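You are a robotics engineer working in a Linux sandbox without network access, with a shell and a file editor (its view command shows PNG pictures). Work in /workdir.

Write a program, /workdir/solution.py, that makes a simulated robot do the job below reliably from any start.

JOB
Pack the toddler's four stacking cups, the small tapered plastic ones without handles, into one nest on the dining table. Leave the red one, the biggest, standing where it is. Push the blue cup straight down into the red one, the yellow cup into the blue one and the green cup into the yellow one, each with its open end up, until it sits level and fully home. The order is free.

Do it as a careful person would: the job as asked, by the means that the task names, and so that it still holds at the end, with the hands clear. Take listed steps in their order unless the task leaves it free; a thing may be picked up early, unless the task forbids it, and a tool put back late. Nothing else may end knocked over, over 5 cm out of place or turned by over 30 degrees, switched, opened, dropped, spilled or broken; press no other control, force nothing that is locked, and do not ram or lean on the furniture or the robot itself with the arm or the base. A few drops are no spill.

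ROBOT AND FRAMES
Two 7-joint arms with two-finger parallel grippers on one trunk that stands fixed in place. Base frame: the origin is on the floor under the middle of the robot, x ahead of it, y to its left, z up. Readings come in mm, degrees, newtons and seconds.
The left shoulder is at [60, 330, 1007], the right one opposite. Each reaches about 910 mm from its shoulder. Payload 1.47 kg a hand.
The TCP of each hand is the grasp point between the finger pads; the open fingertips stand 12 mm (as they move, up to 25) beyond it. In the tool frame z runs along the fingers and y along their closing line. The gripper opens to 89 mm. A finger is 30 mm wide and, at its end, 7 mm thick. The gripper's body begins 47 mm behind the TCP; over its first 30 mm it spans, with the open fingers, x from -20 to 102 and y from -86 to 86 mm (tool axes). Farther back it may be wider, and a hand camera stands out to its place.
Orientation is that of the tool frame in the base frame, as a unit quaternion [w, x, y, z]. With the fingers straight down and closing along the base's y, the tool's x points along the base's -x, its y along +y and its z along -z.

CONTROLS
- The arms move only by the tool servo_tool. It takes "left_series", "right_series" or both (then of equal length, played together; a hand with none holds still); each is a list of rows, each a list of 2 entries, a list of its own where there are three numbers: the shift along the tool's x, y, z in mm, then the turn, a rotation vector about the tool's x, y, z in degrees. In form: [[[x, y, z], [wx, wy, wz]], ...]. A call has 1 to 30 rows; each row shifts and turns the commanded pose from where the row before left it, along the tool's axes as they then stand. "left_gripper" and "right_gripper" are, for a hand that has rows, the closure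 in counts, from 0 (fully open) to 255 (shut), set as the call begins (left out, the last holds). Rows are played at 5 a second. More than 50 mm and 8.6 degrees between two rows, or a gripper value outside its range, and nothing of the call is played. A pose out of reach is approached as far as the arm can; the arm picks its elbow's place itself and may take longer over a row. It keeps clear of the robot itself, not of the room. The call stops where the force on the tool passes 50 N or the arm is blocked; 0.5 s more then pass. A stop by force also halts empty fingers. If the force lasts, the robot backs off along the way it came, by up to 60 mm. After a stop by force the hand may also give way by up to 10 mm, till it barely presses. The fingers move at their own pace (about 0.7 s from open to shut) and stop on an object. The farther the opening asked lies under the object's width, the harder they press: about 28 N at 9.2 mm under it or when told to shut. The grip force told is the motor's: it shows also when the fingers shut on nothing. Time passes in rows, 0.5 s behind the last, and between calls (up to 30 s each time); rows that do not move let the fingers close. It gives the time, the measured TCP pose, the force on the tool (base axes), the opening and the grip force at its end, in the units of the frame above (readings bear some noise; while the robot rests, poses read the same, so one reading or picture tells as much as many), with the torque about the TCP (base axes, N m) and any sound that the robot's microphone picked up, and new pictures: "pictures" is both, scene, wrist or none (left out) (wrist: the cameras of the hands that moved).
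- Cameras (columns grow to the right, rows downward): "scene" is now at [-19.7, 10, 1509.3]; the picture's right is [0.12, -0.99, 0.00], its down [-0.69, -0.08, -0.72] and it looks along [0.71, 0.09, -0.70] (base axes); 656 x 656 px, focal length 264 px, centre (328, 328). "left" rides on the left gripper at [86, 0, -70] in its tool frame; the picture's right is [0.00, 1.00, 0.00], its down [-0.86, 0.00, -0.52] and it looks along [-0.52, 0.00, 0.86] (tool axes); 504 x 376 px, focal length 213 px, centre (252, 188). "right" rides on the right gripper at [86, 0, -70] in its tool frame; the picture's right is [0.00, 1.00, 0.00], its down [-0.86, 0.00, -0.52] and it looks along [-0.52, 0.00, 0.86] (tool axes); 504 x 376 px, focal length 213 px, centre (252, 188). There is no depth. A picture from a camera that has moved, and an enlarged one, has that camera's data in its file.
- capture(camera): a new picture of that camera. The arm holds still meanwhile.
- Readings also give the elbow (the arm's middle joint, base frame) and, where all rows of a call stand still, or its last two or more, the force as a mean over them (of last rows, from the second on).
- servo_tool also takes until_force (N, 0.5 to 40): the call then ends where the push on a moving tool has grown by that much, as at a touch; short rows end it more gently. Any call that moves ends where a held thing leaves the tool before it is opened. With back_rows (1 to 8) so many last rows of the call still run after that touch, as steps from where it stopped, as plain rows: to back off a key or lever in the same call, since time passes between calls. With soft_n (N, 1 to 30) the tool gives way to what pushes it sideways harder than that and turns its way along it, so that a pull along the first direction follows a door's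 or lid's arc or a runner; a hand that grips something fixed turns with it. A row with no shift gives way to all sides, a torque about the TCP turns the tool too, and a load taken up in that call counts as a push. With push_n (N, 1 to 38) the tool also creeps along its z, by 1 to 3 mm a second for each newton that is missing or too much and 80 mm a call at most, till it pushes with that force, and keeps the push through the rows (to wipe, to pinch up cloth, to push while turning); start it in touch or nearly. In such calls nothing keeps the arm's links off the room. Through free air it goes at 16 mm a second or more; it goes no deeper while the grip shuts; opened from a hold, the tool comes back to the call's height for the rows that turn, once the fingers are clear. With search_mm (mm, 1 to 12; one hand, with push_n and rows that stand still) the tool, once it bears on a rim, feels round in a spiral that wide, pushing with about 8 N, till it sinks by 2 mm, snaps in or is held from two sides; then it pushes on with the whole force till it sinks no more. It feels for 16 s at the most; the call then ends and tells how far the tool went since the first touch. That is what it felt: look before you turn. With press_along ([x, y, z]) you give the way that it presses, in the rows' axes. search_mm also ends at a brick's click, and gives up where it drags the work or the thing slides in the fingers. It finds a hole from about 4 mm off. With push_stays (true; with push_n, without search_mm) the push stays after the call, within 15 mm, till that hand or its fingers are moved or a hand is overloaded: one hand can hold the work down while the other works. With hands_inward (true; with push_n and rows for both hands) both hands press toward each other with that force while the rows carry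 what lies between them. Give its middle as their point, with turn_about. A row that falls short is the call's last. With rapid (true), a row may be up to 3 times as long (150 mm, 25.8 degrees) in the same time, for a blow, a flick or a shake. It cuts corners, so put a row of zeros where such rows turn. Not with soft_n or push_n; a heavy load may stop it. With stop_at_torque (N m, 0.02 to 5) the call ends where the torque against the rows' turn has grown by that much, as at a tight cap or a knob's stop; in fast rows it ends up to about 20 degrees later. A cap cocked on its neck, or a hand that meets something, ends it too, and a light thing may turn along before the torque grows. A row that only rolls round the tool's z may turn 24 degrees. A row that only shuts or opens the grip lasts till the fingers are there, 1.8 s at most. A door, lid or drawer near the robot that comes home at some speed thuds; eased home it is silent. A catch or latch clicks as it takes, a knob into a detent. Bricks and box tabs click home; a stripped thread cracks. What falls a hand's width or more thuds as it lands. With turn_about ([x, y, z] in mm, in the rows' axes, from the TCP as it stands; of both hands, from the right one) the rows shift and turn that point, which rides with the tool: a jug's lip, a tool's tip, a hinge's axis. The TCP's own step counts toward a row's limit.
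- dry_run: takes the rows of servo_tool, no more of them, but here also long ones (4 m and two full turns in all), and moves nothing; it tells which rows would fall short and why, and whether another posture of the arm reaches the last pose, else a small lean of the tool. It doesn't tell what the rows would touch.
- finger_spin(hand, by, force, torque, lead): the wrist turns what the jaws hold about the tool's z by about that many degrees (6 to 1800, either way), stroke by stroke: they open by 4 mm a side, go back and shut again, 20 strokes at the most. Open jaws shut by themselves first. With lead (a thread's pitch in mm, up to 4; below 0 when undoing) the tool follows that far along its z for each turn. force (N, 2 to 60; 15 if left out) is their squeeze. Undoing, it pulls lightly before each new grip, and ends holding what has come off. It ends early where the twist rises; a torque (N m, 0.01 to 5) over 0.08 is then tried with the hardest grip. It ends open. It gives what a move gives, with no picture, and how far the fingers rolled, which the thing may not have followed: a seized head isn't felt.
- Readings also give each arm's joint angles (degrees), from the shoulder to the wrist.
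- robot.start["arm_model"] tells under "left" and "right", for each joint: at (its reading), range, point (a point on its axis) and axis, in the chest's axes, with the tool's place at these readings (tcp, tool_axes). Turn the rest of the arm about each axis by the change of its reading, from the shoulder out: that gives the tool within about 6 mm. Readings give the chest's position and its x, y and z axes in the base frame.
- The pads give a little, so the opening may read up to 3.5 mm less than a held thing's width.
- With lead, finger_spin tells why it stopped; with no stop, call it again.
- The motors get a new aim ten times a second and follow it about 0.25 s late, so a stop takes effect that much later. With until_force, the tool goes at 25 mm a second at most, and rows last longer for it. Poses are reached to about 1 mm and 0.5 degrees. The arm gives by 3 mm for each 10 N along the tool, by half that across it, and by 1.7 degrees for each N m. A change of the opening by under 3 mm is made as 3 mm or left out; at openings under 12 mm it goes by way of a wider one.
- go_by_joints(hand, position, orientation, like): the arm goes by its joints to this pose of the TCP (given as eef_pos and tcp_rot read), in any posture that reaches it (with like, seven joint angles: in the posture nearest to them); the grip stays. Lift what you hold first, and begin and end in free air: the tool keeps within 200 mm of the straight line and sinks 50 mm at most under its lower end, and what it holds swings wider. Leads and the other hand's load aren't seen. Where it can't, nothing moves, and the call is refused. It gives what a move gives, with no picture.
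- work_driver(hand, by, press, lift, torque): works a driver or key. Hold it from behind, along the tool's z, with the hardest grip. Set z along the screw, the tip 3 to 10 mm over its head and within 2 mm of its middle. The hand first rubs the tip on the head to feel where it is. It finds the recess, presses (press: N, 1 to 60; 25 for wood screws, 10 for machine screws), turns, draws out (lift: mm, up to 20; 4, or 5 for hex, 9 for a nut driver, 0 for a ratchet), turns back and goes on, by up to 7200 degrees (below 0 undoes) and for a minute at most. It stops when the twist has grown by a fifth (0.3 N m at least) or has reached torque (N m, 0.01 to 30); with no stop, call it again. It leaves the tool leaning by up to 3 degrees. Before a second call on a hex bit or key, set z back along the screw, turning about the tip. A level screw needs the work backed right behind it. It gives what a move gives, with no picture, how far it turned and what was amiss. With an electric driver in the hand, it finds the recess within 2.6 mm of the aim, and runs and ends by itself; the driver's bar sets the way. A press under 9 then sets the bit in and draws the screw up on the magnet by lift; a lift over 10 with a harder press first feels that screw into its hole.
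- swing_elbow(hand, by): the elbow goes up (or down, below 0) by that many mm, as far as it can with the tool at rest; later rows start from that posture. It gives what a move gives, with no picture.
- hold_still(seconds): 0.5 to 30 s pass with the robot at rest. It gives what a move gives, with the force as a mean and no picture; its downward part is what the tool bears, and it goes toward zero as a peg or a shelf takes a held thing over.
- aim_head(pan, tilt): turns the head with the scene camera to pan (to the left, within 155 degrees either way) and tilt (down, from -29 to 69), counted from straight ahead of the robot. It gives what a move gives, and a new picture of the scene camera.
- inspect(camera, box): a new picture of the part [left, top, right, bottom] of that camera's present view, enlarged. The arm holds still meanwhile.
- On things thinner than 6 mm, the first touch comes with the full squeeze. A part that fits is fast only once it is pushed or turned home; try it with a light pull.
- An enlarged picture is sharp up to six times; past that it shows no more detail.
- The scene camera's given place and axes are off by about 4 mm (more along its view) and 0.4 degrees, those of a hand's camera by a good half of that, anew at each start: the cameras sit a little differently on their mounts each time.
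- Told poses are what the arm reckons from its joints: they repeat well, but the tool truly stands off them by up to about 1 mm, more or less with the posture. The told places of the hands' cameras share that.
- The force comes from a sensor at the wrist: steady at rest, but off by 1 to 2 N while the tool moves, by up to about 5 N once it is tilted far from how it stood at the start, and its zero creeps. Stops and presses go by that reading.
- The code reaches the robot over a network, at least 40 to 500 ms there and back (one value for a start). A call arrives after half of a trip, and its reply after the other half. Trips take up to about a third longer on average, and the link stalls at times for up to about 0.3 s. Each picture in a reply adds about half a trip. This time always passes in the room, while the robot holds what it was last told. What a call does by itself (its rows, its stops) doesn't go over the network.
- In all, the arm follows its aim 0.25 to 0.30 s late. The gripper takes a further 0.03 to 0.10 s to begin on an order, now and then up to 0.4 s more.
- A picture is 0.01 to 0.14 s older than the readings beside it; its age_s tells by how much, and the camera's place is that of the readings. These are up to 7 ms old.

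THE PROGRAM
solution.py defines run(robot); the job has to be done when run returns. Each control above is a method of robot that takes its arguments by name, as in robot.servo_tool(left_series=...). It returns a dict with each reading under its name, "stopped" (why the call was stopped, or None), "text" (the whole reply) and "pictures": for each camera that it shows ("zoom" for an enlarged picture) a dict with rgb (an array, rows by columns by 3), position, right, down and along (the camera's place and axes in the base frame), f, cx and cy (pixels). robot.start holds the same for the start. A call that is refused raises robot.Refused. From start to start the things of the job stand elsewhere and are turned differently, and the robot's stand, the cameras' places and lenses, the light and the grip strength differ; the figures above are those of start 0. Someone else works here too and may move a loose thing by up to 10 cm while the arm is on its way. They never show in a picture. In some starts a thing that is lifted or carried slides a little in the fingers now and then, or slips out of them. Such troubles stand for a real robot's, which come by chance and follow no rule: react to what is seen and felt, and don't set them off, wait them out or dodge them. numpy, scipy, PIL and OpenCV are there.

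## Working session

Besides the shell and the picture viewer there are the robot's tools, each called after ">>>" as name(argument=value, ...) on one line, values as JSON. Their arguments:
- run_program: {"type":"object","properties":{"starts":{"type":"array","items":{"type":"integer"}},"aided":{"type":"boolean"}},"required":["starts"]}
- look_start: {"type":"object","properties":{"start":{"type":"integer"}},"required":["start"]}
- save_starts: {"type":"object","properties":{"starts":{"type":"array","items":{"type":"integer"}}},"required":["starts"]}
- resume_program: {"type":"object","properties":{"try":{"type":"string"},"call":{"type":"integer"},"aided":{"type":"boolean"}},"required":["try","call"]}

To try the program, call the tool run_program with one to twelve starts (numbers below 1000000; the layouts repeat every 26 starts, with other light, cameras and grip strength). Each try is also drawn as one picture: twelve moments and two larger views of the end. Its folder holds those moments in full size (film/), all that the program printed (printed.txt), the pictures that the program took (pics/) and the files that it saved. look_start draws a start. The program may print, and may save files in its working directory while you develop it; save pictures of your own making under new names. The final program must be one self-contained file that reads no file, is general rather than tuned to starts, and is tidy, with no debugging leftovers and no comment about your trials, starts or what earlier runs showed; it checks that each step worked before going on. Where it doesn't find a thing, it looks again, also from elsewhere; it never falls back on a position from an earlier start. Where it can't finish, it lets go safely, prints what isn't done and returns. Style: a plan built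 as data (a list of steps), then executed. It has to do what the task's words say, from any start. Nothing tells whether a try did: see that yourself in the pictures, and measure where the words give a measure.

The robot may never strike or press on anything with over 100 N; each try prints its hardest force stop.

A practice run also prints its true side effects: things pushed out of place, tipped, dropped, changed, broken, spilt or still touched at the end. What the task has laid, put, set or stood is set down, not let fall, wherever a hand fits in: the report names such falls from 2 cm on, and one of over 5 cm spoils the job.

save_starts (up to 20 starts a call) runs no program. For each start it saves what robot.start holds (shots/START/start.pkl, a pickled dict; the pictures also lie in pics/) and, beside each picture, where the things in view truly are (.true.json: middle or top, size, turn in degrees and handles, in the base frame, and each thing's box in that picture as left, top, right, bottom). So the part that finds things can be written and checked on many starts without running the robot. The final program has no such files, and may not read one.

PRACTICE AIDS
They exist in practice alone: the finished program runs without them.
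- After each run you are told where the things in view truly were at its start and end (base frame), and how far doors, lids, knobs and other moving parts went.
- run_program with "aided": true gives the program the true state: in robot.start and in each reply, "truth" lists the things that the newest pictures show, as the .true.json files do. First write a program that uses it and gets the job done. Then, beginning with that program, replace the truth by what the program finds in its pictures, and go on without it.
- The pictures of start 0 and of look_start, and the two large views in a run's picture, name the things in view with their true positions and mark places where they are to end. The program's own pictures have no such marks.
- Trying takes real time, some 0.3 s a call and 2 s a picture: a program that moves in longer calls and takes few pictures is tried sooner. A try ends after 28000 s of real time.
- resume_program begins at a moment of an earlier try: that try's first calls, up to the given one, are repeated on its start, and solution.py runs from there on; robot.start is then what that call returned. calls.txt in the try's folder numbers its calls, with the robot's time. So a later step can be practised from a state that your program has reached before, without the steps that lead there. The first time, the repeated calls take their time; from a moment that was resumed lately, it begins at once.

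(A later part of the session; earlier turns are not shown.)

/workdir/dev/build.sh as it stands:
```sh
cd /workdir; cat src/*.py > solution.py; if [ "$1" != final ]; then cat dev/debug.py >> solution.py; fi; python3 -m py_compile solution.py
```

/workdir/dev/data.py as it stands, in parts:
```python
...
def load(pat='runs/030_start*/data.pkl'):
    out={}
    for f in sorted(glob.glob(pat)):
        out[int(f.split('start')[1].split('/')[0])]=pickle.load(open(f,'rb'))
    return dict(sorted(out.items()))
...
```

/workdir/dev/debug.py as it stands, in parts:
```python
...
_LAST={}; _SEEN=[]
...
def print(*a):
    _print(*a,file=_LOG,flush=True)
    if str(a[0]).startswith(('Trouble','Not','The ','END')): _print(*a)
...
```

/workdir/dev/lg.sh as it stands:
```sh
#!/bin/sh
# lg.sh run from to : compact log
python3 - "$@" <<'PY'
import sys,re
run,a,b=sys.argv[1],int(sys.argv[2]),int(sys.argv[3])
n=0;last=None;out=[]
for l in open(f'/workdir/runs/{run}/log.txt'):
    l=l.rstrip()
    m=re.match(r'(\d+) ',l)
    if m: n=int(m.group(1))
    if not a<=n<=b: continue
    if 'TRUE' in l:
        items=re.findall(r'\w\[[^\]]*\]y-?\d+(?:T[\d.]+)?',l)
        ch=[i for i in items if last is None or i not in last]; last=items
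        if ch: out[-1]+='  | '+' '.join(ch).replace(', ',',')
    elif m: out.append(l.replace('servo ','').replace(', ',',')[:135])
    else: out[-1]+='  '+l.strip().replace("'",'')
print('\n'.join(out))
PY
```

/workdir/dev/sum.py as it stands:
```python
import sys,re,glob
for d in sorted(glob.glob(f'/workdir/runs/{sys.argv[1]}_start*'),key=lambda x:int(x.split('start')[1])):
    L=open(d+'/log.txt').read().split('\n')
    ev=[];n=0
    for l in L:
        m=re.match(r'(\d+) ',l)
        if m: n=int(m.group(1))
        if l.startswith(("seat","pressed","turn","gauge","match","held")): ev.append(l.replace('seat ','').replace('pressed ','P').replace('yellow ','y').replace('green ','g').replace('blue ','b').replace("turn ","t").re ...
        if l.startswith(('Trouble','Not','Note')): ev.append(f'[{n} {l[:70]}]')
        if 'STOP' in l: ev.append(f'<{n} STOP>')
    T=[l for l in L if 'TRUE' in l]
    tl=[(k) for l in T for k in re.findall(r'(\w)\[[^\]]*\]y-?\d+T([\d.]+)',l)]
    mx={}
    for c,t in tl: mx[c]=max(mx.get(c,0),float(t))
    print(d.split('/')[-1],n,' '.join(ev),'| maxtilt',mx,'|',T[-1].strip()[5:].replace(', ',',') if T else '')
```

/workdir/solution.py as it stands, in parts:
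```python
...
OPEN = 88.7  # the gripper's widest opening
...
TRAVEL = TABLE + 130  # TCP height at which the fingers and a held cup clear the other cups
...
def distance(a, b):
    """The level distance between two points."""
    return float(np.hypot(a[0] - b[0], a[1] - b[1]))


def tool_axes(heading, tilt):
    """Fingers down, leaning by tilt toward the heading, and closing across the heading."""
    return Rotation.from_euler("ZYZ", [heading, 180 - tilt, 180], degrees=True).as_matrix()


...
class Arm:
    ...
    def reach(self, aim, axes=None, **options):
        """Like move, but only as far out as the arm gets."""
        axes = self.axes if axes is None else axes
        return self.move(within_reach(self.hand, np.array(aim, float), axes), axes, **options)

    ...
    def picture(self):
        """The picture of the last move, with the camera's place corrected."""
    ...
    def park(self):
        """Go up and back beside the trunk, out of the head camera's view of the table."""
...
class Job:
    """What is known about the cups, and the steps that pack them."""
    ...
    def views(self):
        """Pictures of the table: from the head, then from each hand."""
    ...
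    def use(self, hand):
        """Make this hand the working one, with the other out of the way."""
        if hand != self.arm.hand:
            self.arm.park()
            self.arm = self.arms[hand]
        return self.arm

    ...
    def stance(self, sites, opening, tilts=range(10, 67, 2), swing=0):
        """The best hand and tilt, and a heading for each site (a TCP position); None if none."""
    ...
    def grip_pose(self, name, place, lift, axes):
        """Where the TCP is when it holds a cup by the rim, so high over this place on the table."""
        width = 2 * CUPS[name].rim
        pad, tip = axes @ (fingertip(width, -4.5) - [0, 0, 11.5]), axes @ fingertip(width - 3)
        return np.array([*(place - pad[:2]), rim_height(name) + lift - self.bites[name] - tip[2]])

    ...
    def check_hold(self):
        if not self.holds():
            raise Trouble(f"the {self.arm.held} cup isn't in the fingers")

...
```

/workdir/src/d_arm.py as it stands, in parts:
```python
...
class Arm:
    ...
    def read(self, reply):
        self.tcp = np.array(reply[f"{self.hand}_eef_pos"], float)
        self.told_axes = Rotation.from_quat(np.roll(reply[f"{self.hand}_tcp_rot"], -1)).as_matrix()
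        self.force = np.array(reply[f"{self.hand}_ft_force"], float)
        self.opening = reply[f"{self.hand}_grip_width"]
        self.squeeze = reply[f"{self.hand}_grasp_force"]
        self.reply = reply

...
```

>>> run_program(starts=[13,14,15,16,17,18,19,20,21,22,23,24])

```text
start 13: the program ran to its end; ended at 245 s after 132 calls; force stops 0; side effects: none; picture: runs/064_start13/film.png
truly, at the start (base frame, mm): stacking cup middle [572.0, -28.0, 775.0], turned -133.0 degrees; stacking cup middle [752.0, 143.0, 778.0], turned -72.0 degrees; stacking cup middle [848.0, 253.0, 772.0], turned 88.0 degrees; stacking cup middle [619.0, 212.0, 769.0], turned 137.0 degrees
truly, at the end (base frame, mm): stacking cup middle [751.0, 144.0, 783.0], turned -110.0 degrees; stacking cup middle [751.0, 144.0, 778.0], turned -75.0 degrees; stacking cup middle [751.0, 144.0, 786.0], turned 80.0 degrees; stacking cup middle [751.0, 144.0, 788.0], turned 135.0 degrees
truly, parts that move: lunch box lid turns from 0 (shut) to 130 (open) degrees: -0 at the start, -0 to -0 on the way, -0 at the end
The four cups are nested and pressed home.

start 14: the program ran to its end; ended at 359 s after 179 calls; force stops 0; side effects: toycup tipped; toycup tipped; toycup tipped; toycup was not pressed home; picture: runs/064_start14/film.png
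truly, at the start (base frame, mm): stacking cup middle [711.0, -71.0, 775.0], turned 146.0 degrees; stacking cup middle [752.0, 73.0, 778.0], turned 119.0 degrees; stacking cup middle [917.0, 143.0, 772.0], turned 152.0 degrees; stacking cup middle [581.0, 133.0, 769.0], turned -38.0 degrees
truly, at the end (base frame, mm): stacking cup middle [726.0, -22.0, 786.0], turned 164.0 degrees; stacking cup middle [752.0, 73.0, 778.0], turned 119.0 degrees; stacking cup middle [718.0, -54.0, 784.0], turned 164.0 degrees; stacking cup middle [708.0, -90.0, 779.0], turned -19.0 degrees; mug middle [912.0, -204.0, 798.0], turned -50.0 degrees
truly, parts that move: lunch box lid turns from 0 (shut) to 130 (open) degrees: -0 at the start, -0 to -0 on the way, -0 at the end
Trouble: the left arm didn't arrive: stopped in row 3 (left hand): the held thing left the tool; the commanded pose is now the measured one.
Trouble: the right arm didn't arrive: stopped in row 5 (right hand): the held thing left the tool; the commanded pose is now the measured one.
Trouble: no upright blue cup is in sight.
Trouble: no upright blue cup is in sight.
Trouble: no upright blue cup is in sight.
Trouble: no upright blue cup is in sight.
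Trouble: no upright blue cup is in sight.
Trouble: no upright blue cup is in sight.
Trouble: no upright blue cup is in sight.
Trouble: no upright blue cup is in sight.
Not done: the blue cup isn't pressed home, the yellow cup isn't pressed home, the green cup isn't pressed home.

start 15: the program ran to its end; ended at 536 s after 262 calls; force stops 0; side effects: none; picture: runs/064_start15/film.png
truly, at the start (base frame, mm): stacking cup middle [571.0, -101.0, 775.0], turned 92.0 degrees; stacking cup middle [830.0, 14.0, 778.0], turned 18.0 degrees; stacking cup middle [633.0, 206.0, 772.0], turned -116.0 degrees; stacking cup middle [567.0, 58.0, 769.0], turned 57.0 degrees
truly, at the end (base frame, mm): stacking cup middle [828.0, 14.0, 783.0], turned 74.0 degrees; stacking cup middle [828.0, 14.0, 778.0], turned 19.0 degrees; stacking cup middle [828.0, 14.0, 786.0], turned -161.0 degrees; stacking cup middle [828.0, 14.0, 787.0], turned 29.0 degrees
truly, parts that move: lunch box lid turns from 0 (shut) to 130 (open) degrees: -0 at the start, -0 to -0 on the way, -0 at the end
Trouble: the left arm didn't arrive: stopped in row 3 (left hand): the held thing left the tool; the commanded pose is now the measured one.
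Trouble: the left arm didn't arrive: stopped in row 3 (left hand): the held thing left the tool; the commanded pose is now the measured one.
The four cups are nested and pressed home.

start 16: the program ran to its end; ended at 253 s after 132 calls; force stops 0; side effects: none; picture: runs/064_start16/film.png
truly, at the start (base frame, mm): stacking cup middle [575.0, -79.0, 775.0], turned -166.0 degrees; stacking cup middle [899.0, 131.0, 778.0], turned -13.0 degrees; stacking cup middle [557.0, 201.0, 772.0], turned -64.0 degrees; stacking cup middle [572.0, 89.0, 769.0], turned -141.0 degrees
truly, at the end (base frame, mm): stacking cup middle [899.0, 130.0, 783.0], turned -135.0 degrees; stacking cup middle [899.0, 130.0, 778.0], turned -10.0 degrees; stacking cup middle [899.0, 130.0, 786.0], turned -55.0 degrees; stacking cup middle [899.0, 130.0, 787.0], turned -110.0 degrees
truly, parts that move: lunch box lid turns from 0 (shut) to 130 (open) degrees: -0 at the start, -0 to -0 on the way, -0 at the end
The four cups are nested and pressed home.

start 17: the program ran to its end; ended at 230 s after 124 calls; force stops 0; side effects: none; picture: runs/064_start17/film.png
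truly, at the start (base frame, mm): stacking cup middle [626.0, 115.0, 775.0], turned 164.0 degrees; stacking cup middle [853.0, 167.0, 778.0], turned 52.0 degrees; stacking cup middle [659.0, 243.0, 772.0], turned 134.0 degrees; stacking cup middle [619.0, 4.0, 769.0], turned -112.0 degrees
truly, at the end (base frame, mm): stacking cup middle [854.0, 165.0, 783.0], turned 177.0 degrees; stacking cup middle [854.0, 165.0, 778.0], turned 52.0 degrees; stacking cup middle [854.0, 165.0, 786.0], turned 142.0 degrees; stacking cup middle [854.0, 165.0, 787.0], turned -73.0 degrees
truly, parts that move: lunch box lid turns from 0 (shut) to 130 (open) degrees: -0 at the start, -0 to -0 on the way, -0 at the end
Trouble: the yellow cup has shifted.
The four cups are nested and pressed home.

start 18: the program ran to its end; ended at 376 s after 203 calls; force stops 0; side effects: none; picture: runs/064_start18/film.png
truly, at the start (base frame, mm): stacking cup middle [676.0, -124.0, 775.0], turned 29.0 degrees; stacking cup middle [853.0, -20.0, 778.0], turned 152.0 degrees; stacking cup middle [576.0, 105.0, 772.0], turned 99.0 degrees; stacking cup middle [692.0, 49.0, 769.0], turned -26.0 degrees
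truly, at the end (base frame, mm): stacking cup middle [851.0, -17.0, 783.0], turned 25.0 degrees; stacking cup middle [851.0, -17.0, 778.0], turned 150.0 degrees; stacking cup middle [851.0, -17.0, 785.0], turned 80.0 degrees; stacking cup middle [851.0, -17.0, 787.0], turned -45.0 degrees
truly, parts that move: lunch box lid turns from 0 (shut) to 130 (open) degrees: -0 at the start, -0 to -0 on the way, -0 at the end
Trouble: the right arm didn't arrive: stopped in row 1 (right hand): the held thing left the tool; the commanded pose is now the measured one.
The four cups are nested and pressed home.

start 19: the program ran to its end; ended at 407 s after 201 calls; force stops 0; side effects: none; picture: runs/064_start19/film.png
truly, at the start (base frame, mm): stacking cup middle [677.0, -33.0, 775.0], turned 174.0 degrees; stacking cup middle [904.0, 75.0, 778.0], turned 149.0 degrees; stacking cup middle [556.0, 83.0, 772.0], turned 3.0 degrees; stacking cup middle [598.0, 197.0, 769.0], turned -174.0 degrees
truly, at the end (base frame, mm): stacking cup middle [903.0, 73.0, 783.0], turned -171.0 degrees; stacking cup middle [903.0, 73.0, 778.0], turned 154.0 degrees; stacking cup middle [903.0, 73.0, 786.0], turned 19.0 degrees; stacking cup middle [903.0, 73.0, 787.0], turned -171.0 degrees
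truly, parts that move: lunch box lid turns from 0 (shut) to 130 (open) degrees: -0 at the start, -0 to -0 on the way, -0 at the end
Trouble: the left arm didn't arrive: stopped in row 7 (left hand): the held thing left the tool; the commanded pose is now the measured one.
The four cups are nested and pressed home.

start 20: the program ran to its end; ended at 218 s after 125 calls; force stops 0; side effects: none; picture: runs/064_start20/film.png
truly, at the start (base frame, mm): stacking cup middle [698.0, -19.0, 775.0], turned 81.0 degrees; stacking cup middle [875.0, 43.0, 778.0], turned 110.0 degrees; stacking cup middle [675.0, 137.0, 772.0], turned 46.0 degrees; stacking cup middle [545.0, 103.0, 769.0], turned 87.0 degrees
truly, at the end (base frame, mm): stacking cup middle [874.0, 41.0, 783.0], turned 82.0 degrees; stacking cup middle [874.0, 41.0, 778.0], turned 117.0 degrees; stacking cup middle [874.0, 41.0, 786.0], turned 47.0 degrees; stacking cup middle [874.0, 41.0, 787.0], turned 82.0 degrees
truly, parts that move: lunch box lid turns from 0 (shut) to 130 (open) degrees: -0 at the start, -0 to -0 on the way, -0 at the end
Trouble: the yellow cup has shifted.
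The four cups are nested and pressed home.

start 21: the program ran to its end; ended at 188 s after 114 calls; force stops 0; side effects: none; picture: runs/064_start21/film.png
truly, at the start (base frame, mm): stacking cup middle [691.0, 91.0, 775.0], turned -99.0 degrees; stacking cup middle [656.0, -41.0, 778.0], turned -12.0 degrees; stacking cup middle [753.0, 227.0, 772.0], turned -173.0 degrees; stacking cup middle [586.0, 183.0, 769.0], turned 128.0 degrees
truly, at the end (base frame, mm): stacking cup middle [656.0, -40.0, 783.0], turned -111.0 degrees; stacking cup middle [656.0, -40.0, 778.0], turned -11.0 degrees; stacking cup middle [656.0, -40.0, 786.0], turned 169.0 degrees; stacking cup middle [656.0, -40.0, 787.0], turned 114.0 degrees
truly, parts that move: lunch box lid turns from 0 (shut) to 130 (open) degrees: -0 at the start, -0 to -0 on the way, -0 at the end
The four cups are nested and pressed home.

start 22: the program ran to its end; ended at 265 s after 145 calls; force stops 0; side effects: none; picture: runs/064_start22/film.png
truly, at the start (base frame, mm): stacking cup middle [826.0, -30.0, 775.0], turned 25.0 degrees; stacking cup middle [894.0, 131.0, 778.0], turned 151.0 degrees; stacking cup middle [648.0, 230.0, 772.0], turned -110.0 degrees; stacking cup middle [584.0, 1.0, 769.0], turned -42.0 degrees
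truly, at the end (base frame, mm): stacking cup middle [890.0, 129.0, 783.0], turned 62.0 degrees; stacking cup middle [890.0, 129.0, 778.0], turned 142.0 degrees; stacking cup middle [890.0, 129.0, 786.0], turned -83.0 degrees; stacking cup middle [890.0, 129.0, 787.0], turned -4.0 degrees
truly, parts that move: lunch box lid turns from 0 (shut) to 130 (open) degrees: -0 at the start, -0 to -0 on the way, -0 at the end
The four cups are nested and pressed home.

start 23: the program ran to its end; ended at 376 s after 165 calls; force stops 0; side effects: none; picture: runs/064_start23/film.png
truly, at the start (base frame, mm): stacking cup middle [682.0, -13.0, 775.0], turned 136.0 degrees; stacking cup middle [869.0, 23.0, 778.0], turned 97.0 degrees; stacking cup middle [752.0, 215.0, 772.0], turned -8.0 degrees; stacking cup middle [587.0, 210.0, 769.0], turned -80.0 degrees
truly, at the end (base frame, mm): stacking cup middle [867.0, 22.0, 783.0], turned 135.0 degrees; stacking cup middle [867.0, 22.0, 778.0], turned 100.0 degrees; stacking cup middle [867.0, 22.0, 786.0], turned -10.0 degrees; stacking cup middle [867.0, 22.0, 787.0], turned -90.0 degrees
truly, parts that move: lunch box lid turns from 0 (shut) to 130 (open) degrees: -0 at the start, -0 to -0 on the way, -0 at the end
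The four cups are nested and pressed home.

start 24: the program ran to its end; ended at 412 s after 205 calls; force stops 0; side effects: none; picture: runs/064_start24/film.png
truly, at the start (base frame, mm): stacking cup middle [577.0, 69.0, 775.0], turned 80.0 degrees; stacking cup middle [846.0, 71.0, 778.0], turned 68.0 degrees; stacking cup middle [857.0, 214.0, 772.0], turned 36.0 degrees; stacking cup middle [830.0, -72.0, 769.0], turned 98.0 degrees
truly, at the end (base frame, mm): stacking cup middle [847.0, 67.0, 783.0], turned 101.0 degrees; stacking cup middle [847.0, 67.0, 778.0], turned 66.0 degrees; stacking cup middle [847.0, 67.0, 786.0], turned 66.0 degrees; stacking cup middle [847.0, 67.0, 787.0], turned 146.0 degrees
truly, parts that move: lunch box lid turns from 0 (shut) to 130 (open) degrees: -0 at the start, -0 to -0 on the way, -0 at the end
Trouble: the yellow cup has shifted.
Trouble: the left arm didn't arrive: stopped in row 3 (left hand): the held thing left the tool; the commanded pose is now the measured one.
The four cups are nested and pressed home.
```

View /workdir/runs/064_start14/film.png

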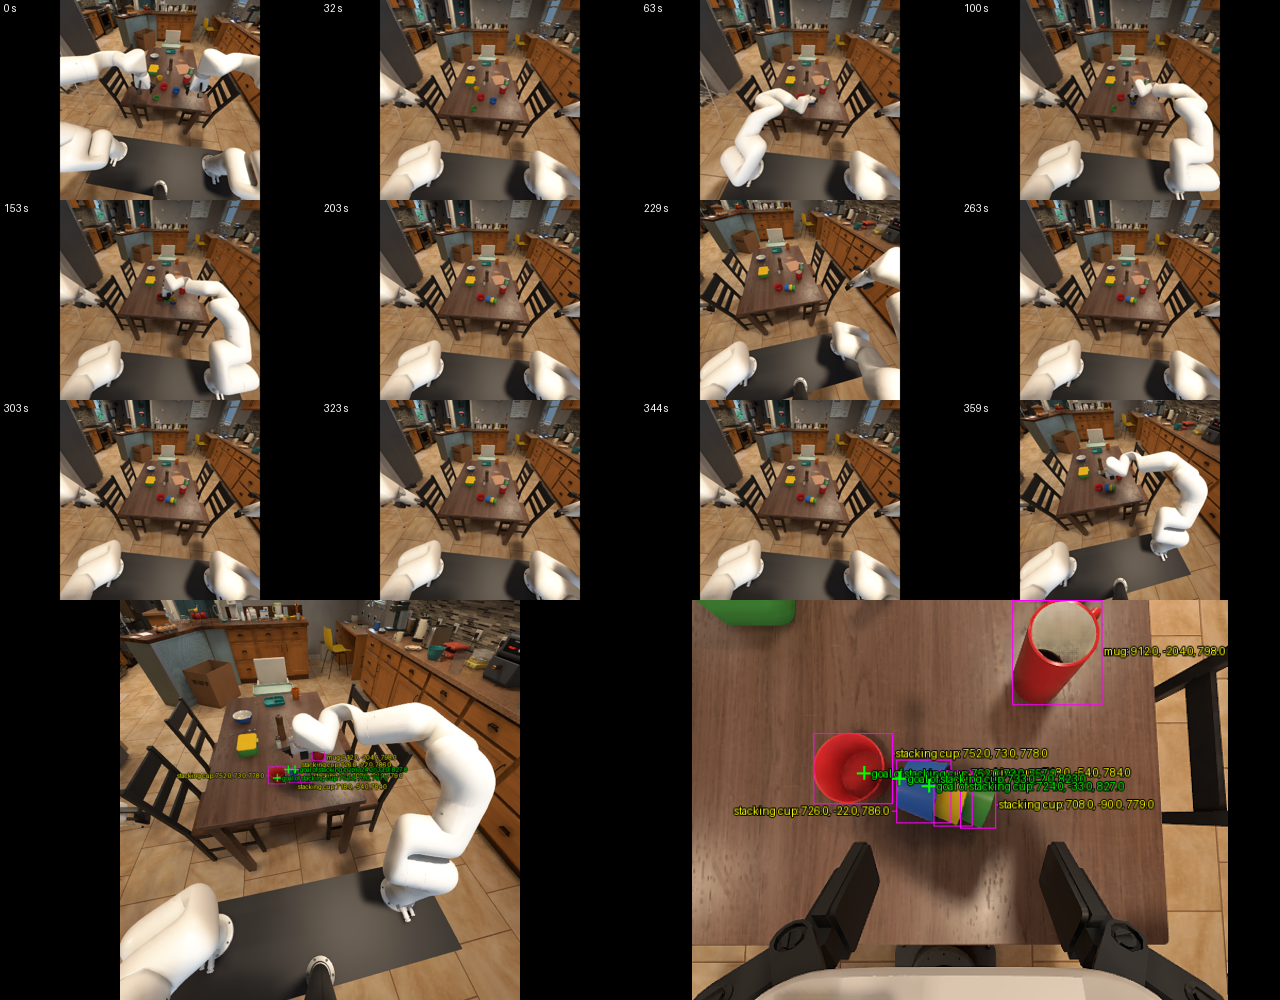

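```bash
cd /workdir && ls runs/064_start14 runs/064_start14/film; ls runs/064_start14/pics | head -60; sed -n 60,125p runs/064_start14/calls.txt | cut -c1-220
```

```text
runs/064_start14:
calls.txt
film
film.png
pics
printed.txt
solution.py

runs/064_start14/film:
00_0s.png
01_32s.png
02_63s.png
03_100s.png
04_153s.png
05_203s.png
06_229s.png
07_263s.png
08_303s.png
09_323s.png
10_344s.png
11_359s.png
000_left.json
000_left.png
000_right.json
000_right.png
000_scene.json
000_scene.png
004_scene.json
004_scene.png
005_zoom.json
005_zoom.png
006_left.json
006_left.png
008_left.json
008_left.png
010_left.json
010_left.png
012_left.json
012_left.png
021_scene.json
021_scene.png
022_zoom.json
022_zoom.png
023_left.json
023_left.png
026_left.json
026_left.png
027_left.json
027_left.png
032_left.json
032_left.png
034_left.json
034_left.png
047_right.json
047_right.png
059_right.json
059_right.png
073_right.json
073_right.png
085_right.json
085_right.png
086_right.json
086_right.png
088_right.json
088_right.png
090_right.json
090_right.png
093_right.json
093_right.png
103_right.json
103_right.png
114_right.json
114_right.png
116_right.json
116_right.png
117_right.json
117_right.png
121_right.json
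121_right.png
128_scene.json
128_scene.png
60 129.0 s servo_tool
61 132.7 s servo_tool
62 133.6 s servo_tool
63 135.1 s servo_tool
64 136.4 s servo_tool
65 138.6 s servo_tool
66 140.0 s servo_tool
67 141.1 s servo_tool
68 144.5 s servo_tool
69 146.2 s servo_tool
70 147.9 s servo_tool
71 148.8 s servo_tool
72 151.5 s servo_tool
73 153.0 s servo_tool
74 154.8 s servo_tool
75 155.7 s servo_tool
76 157.4 s servo_tool
77 158.9 s servo_tool
78 160.5 s servo_tool
79 161.5 s servo_tool
80 162.9 s servo_tool
81 164.5 s servo_tool
82 168.3 s servo_tool
83 170.4 s servo_tool
84 171.6 s servo_tool
85 175.5 s servo_tool
86 176.5 s servo_tool
87 178.2 s servo_tool
88 180.2 s servo_tool
89 182.7 s servo_tool
90 183.9 s servo_tool
91 186.6 s servo_tool
92 188.2 s servo_tool
93 189.9 s servo_tool
94 190.9 s servo_tool
95 192.5 s servo_tool
96 194.0 s servo_tool
97 195.6 s servo_tool
98 197.4 s servo_tool
99 200.4 s servo_tool
100 202.0 s go_by_joints
101 203.1 s aim_head
102 203.2 s inspect
103 205.5 s aim_head
104 205.6 s inspect
105 207.9 s aim_head
106 208.0 s inspect
107 211.7 s servo_tool
108 214.6 s go_by_joints
109 218.8 s servo_tool
110 222.7 s go_by_joints
111 224.0 s aim_head
112 224.1 s inspect
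113 226.4 s aim_head
114 226.5 s inspect
115 228.9 s aim_head
116 229.0 s inspect
117 232.8 s servo_tool
118 235.5 s go_by_joints
119 239.0 s servo_tool
120 242.2 s go_by_joints
121 243.5 s aim_head
122 243.7 s inspect
123 245.9 s aim_head
124 246.1 s inspect
125 248.4 s aim_head
```

```bash
cd /workdir && cp solution.py old/solution_064.py && cp -r src old/src_064 && sh dev/build.sh && echo built
```

```text
built
```

>>> run_program(starts=[14], aided=true)

```text
start 14: the program ran to its end; ended at 263 s after 148 calls; force stops 0; side effects: none; picture: runs/065_start14/film.png
truly, at the start (base frame, mm): stacking cup middle [711.0, -71.0, 775.0], turned 146.0 degrees; stacking cup middle [752.0, 73.0, 778.0], turned 119.0 degrees; stacking cup middle [917.0, 143.0, 772.0], turned 152.0 degrees; stacking cup middle [581.0, 133.0, 769.0], turned -38.0 degrees
truly, at the end (base frame, mm): stacking cup middle [753.0, 72.0, 783.0], turned 150.0 degrees; stacking cup middle [753.0, 72.0, 778.0], turned 115.0 degrees; stacking cup middle [753.0, 72.0, 786.0], turned 140.0 degrees; stacking cup middle [753.0, 72.0, 787.0], turned -5.0 degrees
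truly, parts that move: lunch box lid turns from 0 (shut) to 130 (open) degrees: -0 at the start, -0 to -0 on the way, -0 at the end
Trouble: the right arm didn't arrive: stopped in row 6 (right hand): the held thing left the tool; the commanded pose is now the measured one.
The four cups are nested and pressed home.
END
```

```bash
cd /workdir && python3 dev/sum.py 065; sh dev/lg.sh 065_start14 1 40 | cut -c1-200; python3 - <<'EOF'
from PIL import Image
import json
fs=['114_right','116_right','117_right','121_right']
W=Image.new('RGB',(1008,752))
for i,f in enumerate(fs):
    W.paste(Image.open(f'/workdir/runs/064_start14/pics/{f}.png'),((i%2)*504,(i//2)*376))
    print(f,open(f'/workdir/runs/064_start14/pics/{f}.json').read()[:400].replace('\n',''))
W.save('/tmp/v14.png')
EOF
```

```text
065_start14 148 <44 STOP> [44 Trouble: the right arm didn't arrive: stopped in row 6 (right hand): t] | maxtilt {'b': 2.0, 'y': 2.0, 'g': 2.0, 'r': 1.0} | b[753,72,783]y150 r[753,72,778]y115 y[753,72,786]y140 g[753,72,787]y-5
1 go_by survey.park l t3.0 [329.8,450.2,1079.9] F[-0.5,-0.2,-0.8] w88.8 g0.0 J[-29.9,-51.8,-1.1,144.7,9.7,70.0,-32.5]  | b[711,-71,775]y146 r[752,73,778]y119 y[917,143,772]y152 g[581,133,769]y-38
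2 go_by survey.park r t6.0 [330.0,-450.1,1079.6] F[-0.3,0.4,0.2] w88.8 g0.1 J[-30.0,-51.7,-1.0,144.6,9.8,70.1,-32.6]
3 aim_h survey.<genexpr>.views
4 inspe survey.<genexpr>.views  see [red] [746.5  66. ] 1.0  see [blue] [705.3 -76.6] 1.0  see [yellow] [910.9 134.2] 1.0  see [green] [577.1 127. ] 1.0
5 put_into.pick.approach.reach l t12.4 [911.3,134.0,880.2] F[-0.9,0.0,-1.5] w88.8 g0.1  see [yellow] [916.1 142.8] 1.0
6 put_into.pick.approach.reach l t13.8 [915.7,142.8,879.5] F[-0.9,-0.3,-1.1] w88.8 g0.1  see [yellow] [916.2 142.8] 1.0
7 put_into.pick.reach_down.reach l t15.0 [913.5,144.0,879.7] F[-0.4,0.1,-1.5] w86.1 g0.0
8 put_into.pick.reach_down.reach l t18.1 [912.9,143.4,822.1] F[-0.9,-0.2,-1.5] w86.1 g0.1
9 put_into.pick.reach_down.reach l t19.8 [913.3,143.6,802.3] F[-1.0,0.0,-1.6] w86.1 g0.0
10 put_into.pick.set_fingers l t21.6 [913.2,143.6,802.2] F[-0.9,-0.1,-1.2] w68.8 g27.7
11 put_into.pick.carry.reach l t22.6 [913.6,143.7,819.4] F[-0.8,0.4,-1.7] w68.8 g27.8  | y[918,143,789]y152
12 put_into.convey.carry.reach l t24.1 [913.5,143.4,877.6] F[-0.9,0.0,-1.6] w68.8 g27.9  | y[918,143,847]y152
13 put_into.convey.carry.reach l t27.4 [771.2,0.1,878.5] F[-1.0,-0.2,-1.6] w68.8 g27.9  | y[774,-2,848]y132  see [red] None 0.0  see [blue] [710.4 -70.9] 0.35
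14 put_into l t28.9 [771.1,0.0,878.6] F[-1.0,-0.2,-1.7] w68.8 g28.2  see [red] None 0.0  see [blue] [710.5 -71. ] 0.35
15 put_into.carry.reach l t29.9 [771.1,-0.2,872.6] F[-0.8,-0.1,-1.9] w68.8 g28.1  | y[775,-2,842]y132
16 put_into.carry.reach l t31.6 [708.3,-69.4,872.3] F[-0.4,-0.3,-1.5] w68.8 g27.8  | y[712,-72,842]y132
17 put_into.carry.reach l t32.6 [708.1,-69.1,860.8] F[-0.9,-0.4,-1.4] w68.8 g28.0  | y[712,-71,830]y132
18 put_into.lower l t34.6 [708.6,-69.7,827.1] F[-0.9,-0.1,-1.5] w68.8 g27.8  | y[712,-72,797]y132
19 put_into.lower l t36.1 [708.9,-69.9,822.5] F[-0.5,0.4,-1.0] w68.8 g27.5 TOUCH  | b[712,-72,775]y146 y[713,-72,792]y132
20 put_into.let_go l t37.7 [708.5,-69.8,822.7] F[-0.8,0.0,-1.1] w78.4 g0.0  | b[711,-72,775]y146 y[711,-72,782]y131
21 put_into.rise.reach l t38.9 [707.7,-69.4,879.6] F[-0.7,-0.3,-0.7] w78.7 g0.1
22 push_points.approach.use.park l t41.2 [518.6,190.1,980.0] F[-0.7,-0.3,-1.1] w78.7 g0.0
23 go_by push_points.approach.use.park l t44.1 [329.7,450.3,1080.1] F[0.0,0.1,-0.8] w78.4 g0.0 J[-30.0,-51.7,-1.1,144.5,9.9,70.2,-32.7]
24 press_down.push_points.approach.reach r t47.8 [708.8,-69.8,878.3] F[0.4,0.3,0.2] w88.8 g0.0  see [red] [751.6  72.2] 0.52  see [blue, yellow] [710.7 -72.2] 0.73
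25 push_home.press_down.gauge.feel r t49.6 [633.4,-74.6,878.4] F[0.1,0.5,-0.2] w0.0 g21.7
26 press_down.gauge.feel.lower r t54.1 [633.4,-74.3,778.5] F[0.1,0.6,0.0] w0.0 g22.2
27 press_down.gauge.feel.lower r t55.5 [633.7,-73.9,774.9] F[0.0,0.0,0.5] w0.0 g22.1 TOUCH
28 press_down.gauge.rise.reach r t56.9 [633.2,-74.1,880.3] F[0.0,0.3,-0.1] w0.0 g21.6
29 push_home.press_down.feel r t58.6 [710.1,-72.3,879.8] F[-0.4,0.5,0.1] w0.0 g21.8
30 push_home.press_down.feel.lower r t62.5 [710.0,-72.8,795.3] F[0.0,0.5,0.7] w0.0 g22.2
31 push_home.press_down.feel.lower r t64.7 [710.3,-72.6,785.3] F[-0.4,0.2,0.9] w0.0 g21.8 TOUCH  | b[712,-72,775]y145 y[712,-72,778]y135
32 push_home.press_down.press r t66.0 [710.3,-72.7,787.4] F[0.1,-0.2,0.0] w0.0 g22.5
33 push_home.press_down.press r t69.6 [709.8,-72.7,785.6] F[0.7,0.6,0.6] w0.0 g22.0 TOUCH  | b[711,-72,775]y145 y[711,-72,778]y135
34 push_home.press_down.press r t70.4 [710.1,-73.7,789.2] F[-0.2,-0.3,0.1] w0.0 g21.4
35 push_home.press_down.feel.lower r t71.7 [710.0,-72.9,785.4] F[-0.1,0.2,0.6] w0.0 g22.3 TOUCH
36 push_home.press_down.rise.reach r t73.1 [710.0,-72.2,880.3] F[-0.1,0.6,0.6] w0.0 g21.6
37 put_into.pick.approach.reach r t75.3 [576.6,126.8,879.8] F[0.2,0.5,-0.3] w88.8 g0.1  see [green] [581.1 132.5] 0.94
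38 put_into.pick.approach.reach r t76.7 [580.4,132.3,879.5] F[0.0,0.2,-0.1] w88.8 g0.0  see [green] [581.3 132.8] 0.9
39 put_into.pick.reach_down.reach r t77.8 [583.2,134.9,879.8] F[-0.1,0.4,0.0] w76.0 g0.0
40 put_into.pick.reach_down.reach r t81.2 [582.5,134.3,817.1] F[-0.2,0.5,0.3] w76.0 g0.0
114_right {"position": [756.4, -57.8, 980.9], "right": [0.3676, -0.9299, -0.0028], "down": [-0.9257, -0.3662, 0.0941], "along": [-0.0885, -0.032, -0.9956], "f": 212.8, "cx": 252.0, "cy": 188.0, "age_s": 0.042}
116_right {"position": [759.2, -56.2, 934.1], "right": [0.3675, -0.93, -0.0028], "down": [-0.9258, -0.3661, 0.0941], "along": [-0.0887, -0.032, -0.9956], "f": 212.8, "cx": 252.0, "cy": 188.0, "age_s": 0.035}
117_right {"position": [759.4, -56.5, 914.6], "right": [0.3676, -0.9299, -0.0024], "down": [-0.9258, -0.3662, 0.0938], "along": [-0.0882, -0.0321, -0.9956], "f": 212.8, "cx": 252.0, "cy": 188.0, "age_s": 0.03}
121_right {"position": [757.8, -9.4, 931.3], "right": [0.5052, -0.863, -0.0022], "down": [-0.859, -0.5031, 0.095], "along": [-0.0831, -0.0461, -0.9955], "f": 212.8, "cx": 252.0, "cy": 188.0, "age_s": 0.035}
```

View /tmp/v14.png

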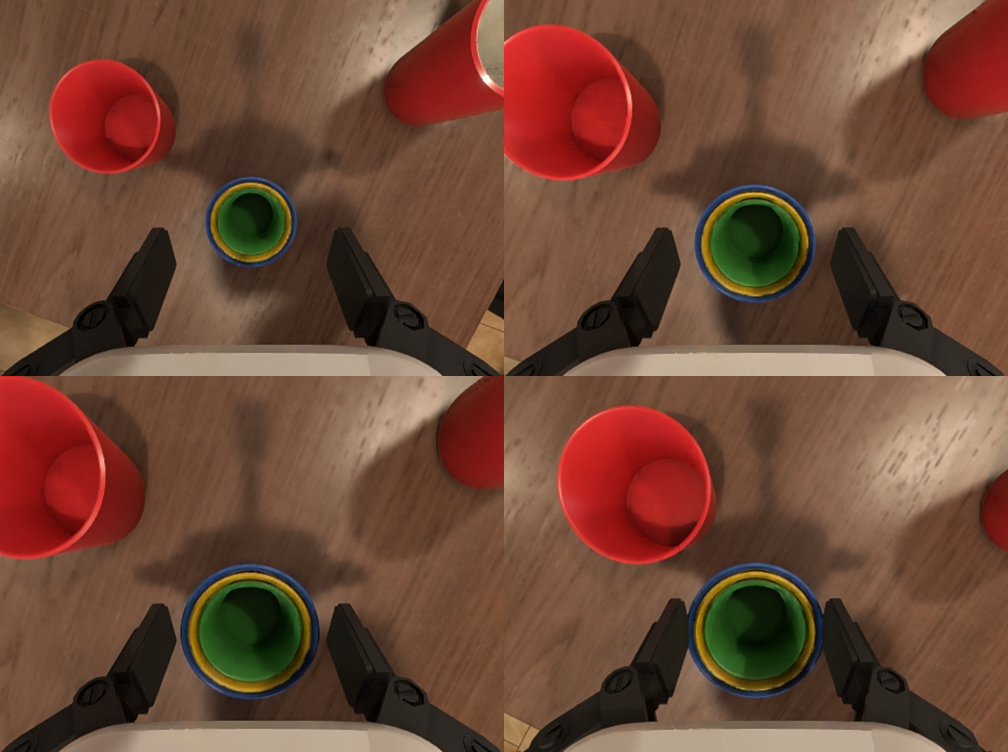

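```bash
cd /workdir && ls runs | sed 's/.*start//' | sort -n | uniq | tr '\n' ' '; echo; cat shots/0/pics/000_scene.true.json 2>/dev/null | head -c 1500; echo; python3 - <<'EOF'
import pickle,glob
f=sorted(glob.glob('/workdir/shots/*/start.pkl'))[0]
s=pickle.load(open(f,'rb'))
print(f); 
for j in s['arm_model']['left']['joints'] if 'joints' in s['arm_model']['left'] else s['arm_model']['left']: print(j)
EOF
grep -n "T[0-9][0-9]" runs/0[0-6]*/log.txt | awk -F: '{print $1}' | uniq -c
```

```text
0 1 2 3 4 5 6 7 8 9 10 11 12 13 14 15 16 17 18 19 20 21 22 23 24 26 27 28 29 30 31 32 33 34 35 36 37 52 53 54 55 56 57 58 59 60 61 62 63 64 78 79 80 81 82 83 84 85 86 87 88 89 90 104 105 106 107 108 109 110 111 112 113 114 
{"time_s": 0.0, "things": [{"name": "stacking cup", "centre": [603.0, -15.0, 775.0], "size": [82.0, 82.0, 50.0], "yaw": -28.0, "tilt": 0, "foot_top_z": [750.0, 800.0], "box": [344, 341, 368, 366]}, {"name": "stacking cup", "centre": [784.0, -85.0, 778.0], "size": [92.0, 92.0, 56.0], "yaw": -2.0, "tilt": 0, "foot_top_z": [750.0, 806.0], "box": [364, 309, 387, 333]}, {"name": "stacking cup", "centre": [886.0, 173.0, 772.0], "size": [72.0, 72.0, 44.0], "yaw": 150.0, "tilt": 0, "foot_top_z": [750.0, 794.0], "box": [308, 293, 324, 310]}, {"name": "stacking cup", "centre": [734.0, 30.0, 769.0], "size": [62.0, 62.0, 38.0], "yaw": -2.0, "tilt": 0, "foot_top_z": [750.0, 788.0], "box": [338, 320, 354, 337]}]}
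/workdir/shots/0/start.pkl
at
range
point
axis
slides
tcp
tool_axes
     23 runs/043_start29/log.txt
      9 runs/047_start36/log.txt
      1 runs/059_start64/log.txt
```

```bash
cd /workdir && python3 - <<'EOF'
import pickle,glob
f=sorted(glob.glob('/workdir/shots/*/start.pkl'))[0]
s=pickle.load(open(f,'rb'))
print(s['arm_model']['left']['range']); print(s['arm_model']['right']['range'])
EOF
cat > /tmp/probe.py <<'EOF'
import pickle
def run(robot):
    r=robot.aim_head(pan=5,tilt=45)
    for t in r['truth']: print(t)
EOF
cp /tmp/probe.py solution.py
```

```text
[[-175.0, 175.0], [-116.0, 118.0], [-175.0, 175.0], [-3.0, 181.0], [-175.0, 175.0], [-95.0, 178.0], [-175.0, 175.0]]
[[-175.0, 175.0], [-116.0, 118.0], [-175.0, 175.0], [-3.0, 181.0], [-175.0, 175.0], [-95.0, 178.0], [-175.0, 175.0]]
```

>>> resume_program(try="064_start14", call=100, aided=true)

```text
start 14: the program ran to its end; ended at 203 s after 1 calls; force stops 0; side effects: toycup tipped; toycup tipped; toycup tipped; toycup was not pressed home; picture: runs/066_start14/film.png
truly, at the start (base frame, mm): stacking cup middle [711.0, -71.0, 775.0], turned 146.0 degrees; stacking cup middle [752.0, 73.0, 778.0], turned 119.0 degrees; stacking cup middle [917.0, 143.0, 772.0], turned 152.0 degrees; stacking cup middle [581.0, 133.0, 769.0], turned -38.0 degrees
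truly, at the end (base frame, mm): stacking cup middle [726.0, -22.0, 786.0], turned 164.0 degrees; stacking cup middle [752.0, 73.0, 778.0], turned 119.0 degrees; stacking cup middle [718.0, -54.0, 784.0], turned 164.0 degrees; stacking cup middle [708.0, -90.0, 779.0], turned -19.0 degrees
truly, parts that move: lunch box lid turns from 0 (shut) to 130 (open) degrees: -0 at the start, -0 to -0 on the way, -0 at the end
{'name': 'stacking cup', 'centre': [726.0, -22.0, 786.0], 'size': [82.0, 82.0, 50.0], 'yaw': 164.0, 'tilt': 87, 'foot_top_z': [732.0, 841.0]}
{'name': 'stacking cup', 'centre': [752.0, 73.0, 778.0], 'size': [92.0, 92.0, 56.0], 'yaw': 119.0, 'tilt': 0, 'foot_top_z': [750.0, 806.0]}
{'name': 'stacking cup', 'centre': [718.0, -54.0, 784.0], 'size': [72.0, 72.0, 44.0], 'yaw': 164.0, 'tilt': 92, 'foot_top_z': [736.0, 832.0]}
{'name': 'stacking cup', 'centre': [708.0, -90.0, 779.0], 'size': [62.0, 62.0, 38.0], 'yaw': -19.0, 'tilt': 92, 'foot_top_z': [738.0, 820.0]}
```

```bash
cd /workdir && cat > dev/inject.py <<'EOF'

# ======== DROP INJECTION
_INJ={}
_carry=Job.carry
def _inj_carry(self,place,lift,axes=None,**o):
    name=self.arm.held
    if name in _INJ and lift>60 and distance(self.arm.aim,self.grip_pose(name,place,lift,self.arm.axes))>60 and any(distance(place,p)<1 for n,p in self.places.items() if n!=name):
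        f=_INJ.pop(name); a=self.places[name]
        _carry(self,a+f*(place-a),lift)
        print('Not: inject drop',name,round(f,2),'left',round((1-f)*distance(a,place)))
        arm=self.arm
        arm.reach(arm.aim+[*((place-a)*0.08),0],opening=OPEN,step=5,rest=3)
        self.check_hold()
    return _carry(self,place,lift,axes,**o)
Job.carry=_inj_carry
_run2=run
def run(robot):
    rng=np.random.default_rng(int(robot.start['pictures']['scene']['rgb'].astype(np.int64).sum()))
    _INJ[['yellow','green','blue'][rng.integers(3)]]=rng.uniform(0.15,0.9)
    _run2(robot)
EOF
cat > dev/collect.py <<'EOF'

# ======== COLLECT
_rec=Job.recover
class _Stop(Exception): pass
def _collect(self):
    _rec(self)
    if _INJ: return
    out=[]
    for arm in self.arms.values(): arm.park()
    v=self.views()
    for _ in range(2): out.append((next(v),_LAST['truth']))
    T=[t for t in _LAST['truth'] if t['name']=='stacking cup']
    print('Not: state',[(t['size'][0],t['centre'],t['yaw'],t['tilt']) for t in T])
    done=[]
    for t in T:
        p=np.array(t['centre'][:2])
        if t['tilt']>5 and all(distance(p,q)>50 for q in done):
            done.append(p)
            st=self.stance([(*p,TRAVEL)],OPEN)
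            for z in (TRAVEL+20,):
                self.use(st.hand).reach([*p,z],tool_axes(st.headings[0],st.tilt),opening=OPEN,rest=2,pictures='wrist')
                out.append((self.arm.picture(),_LAST['truth']))
    _pk.dump(out,open('fallen.pkl','wb'))
    raise _Stop
Job.recover=_collect
_run3=run
def run(robot):
    try: _run3(robot)
    except _Stop: pass
EOF
sh dev/build.sh; cat dev/inject.py dev/collect.py >> solution.py; python3 -m py_compile solution.py && echo ok
```

```text
ok
```

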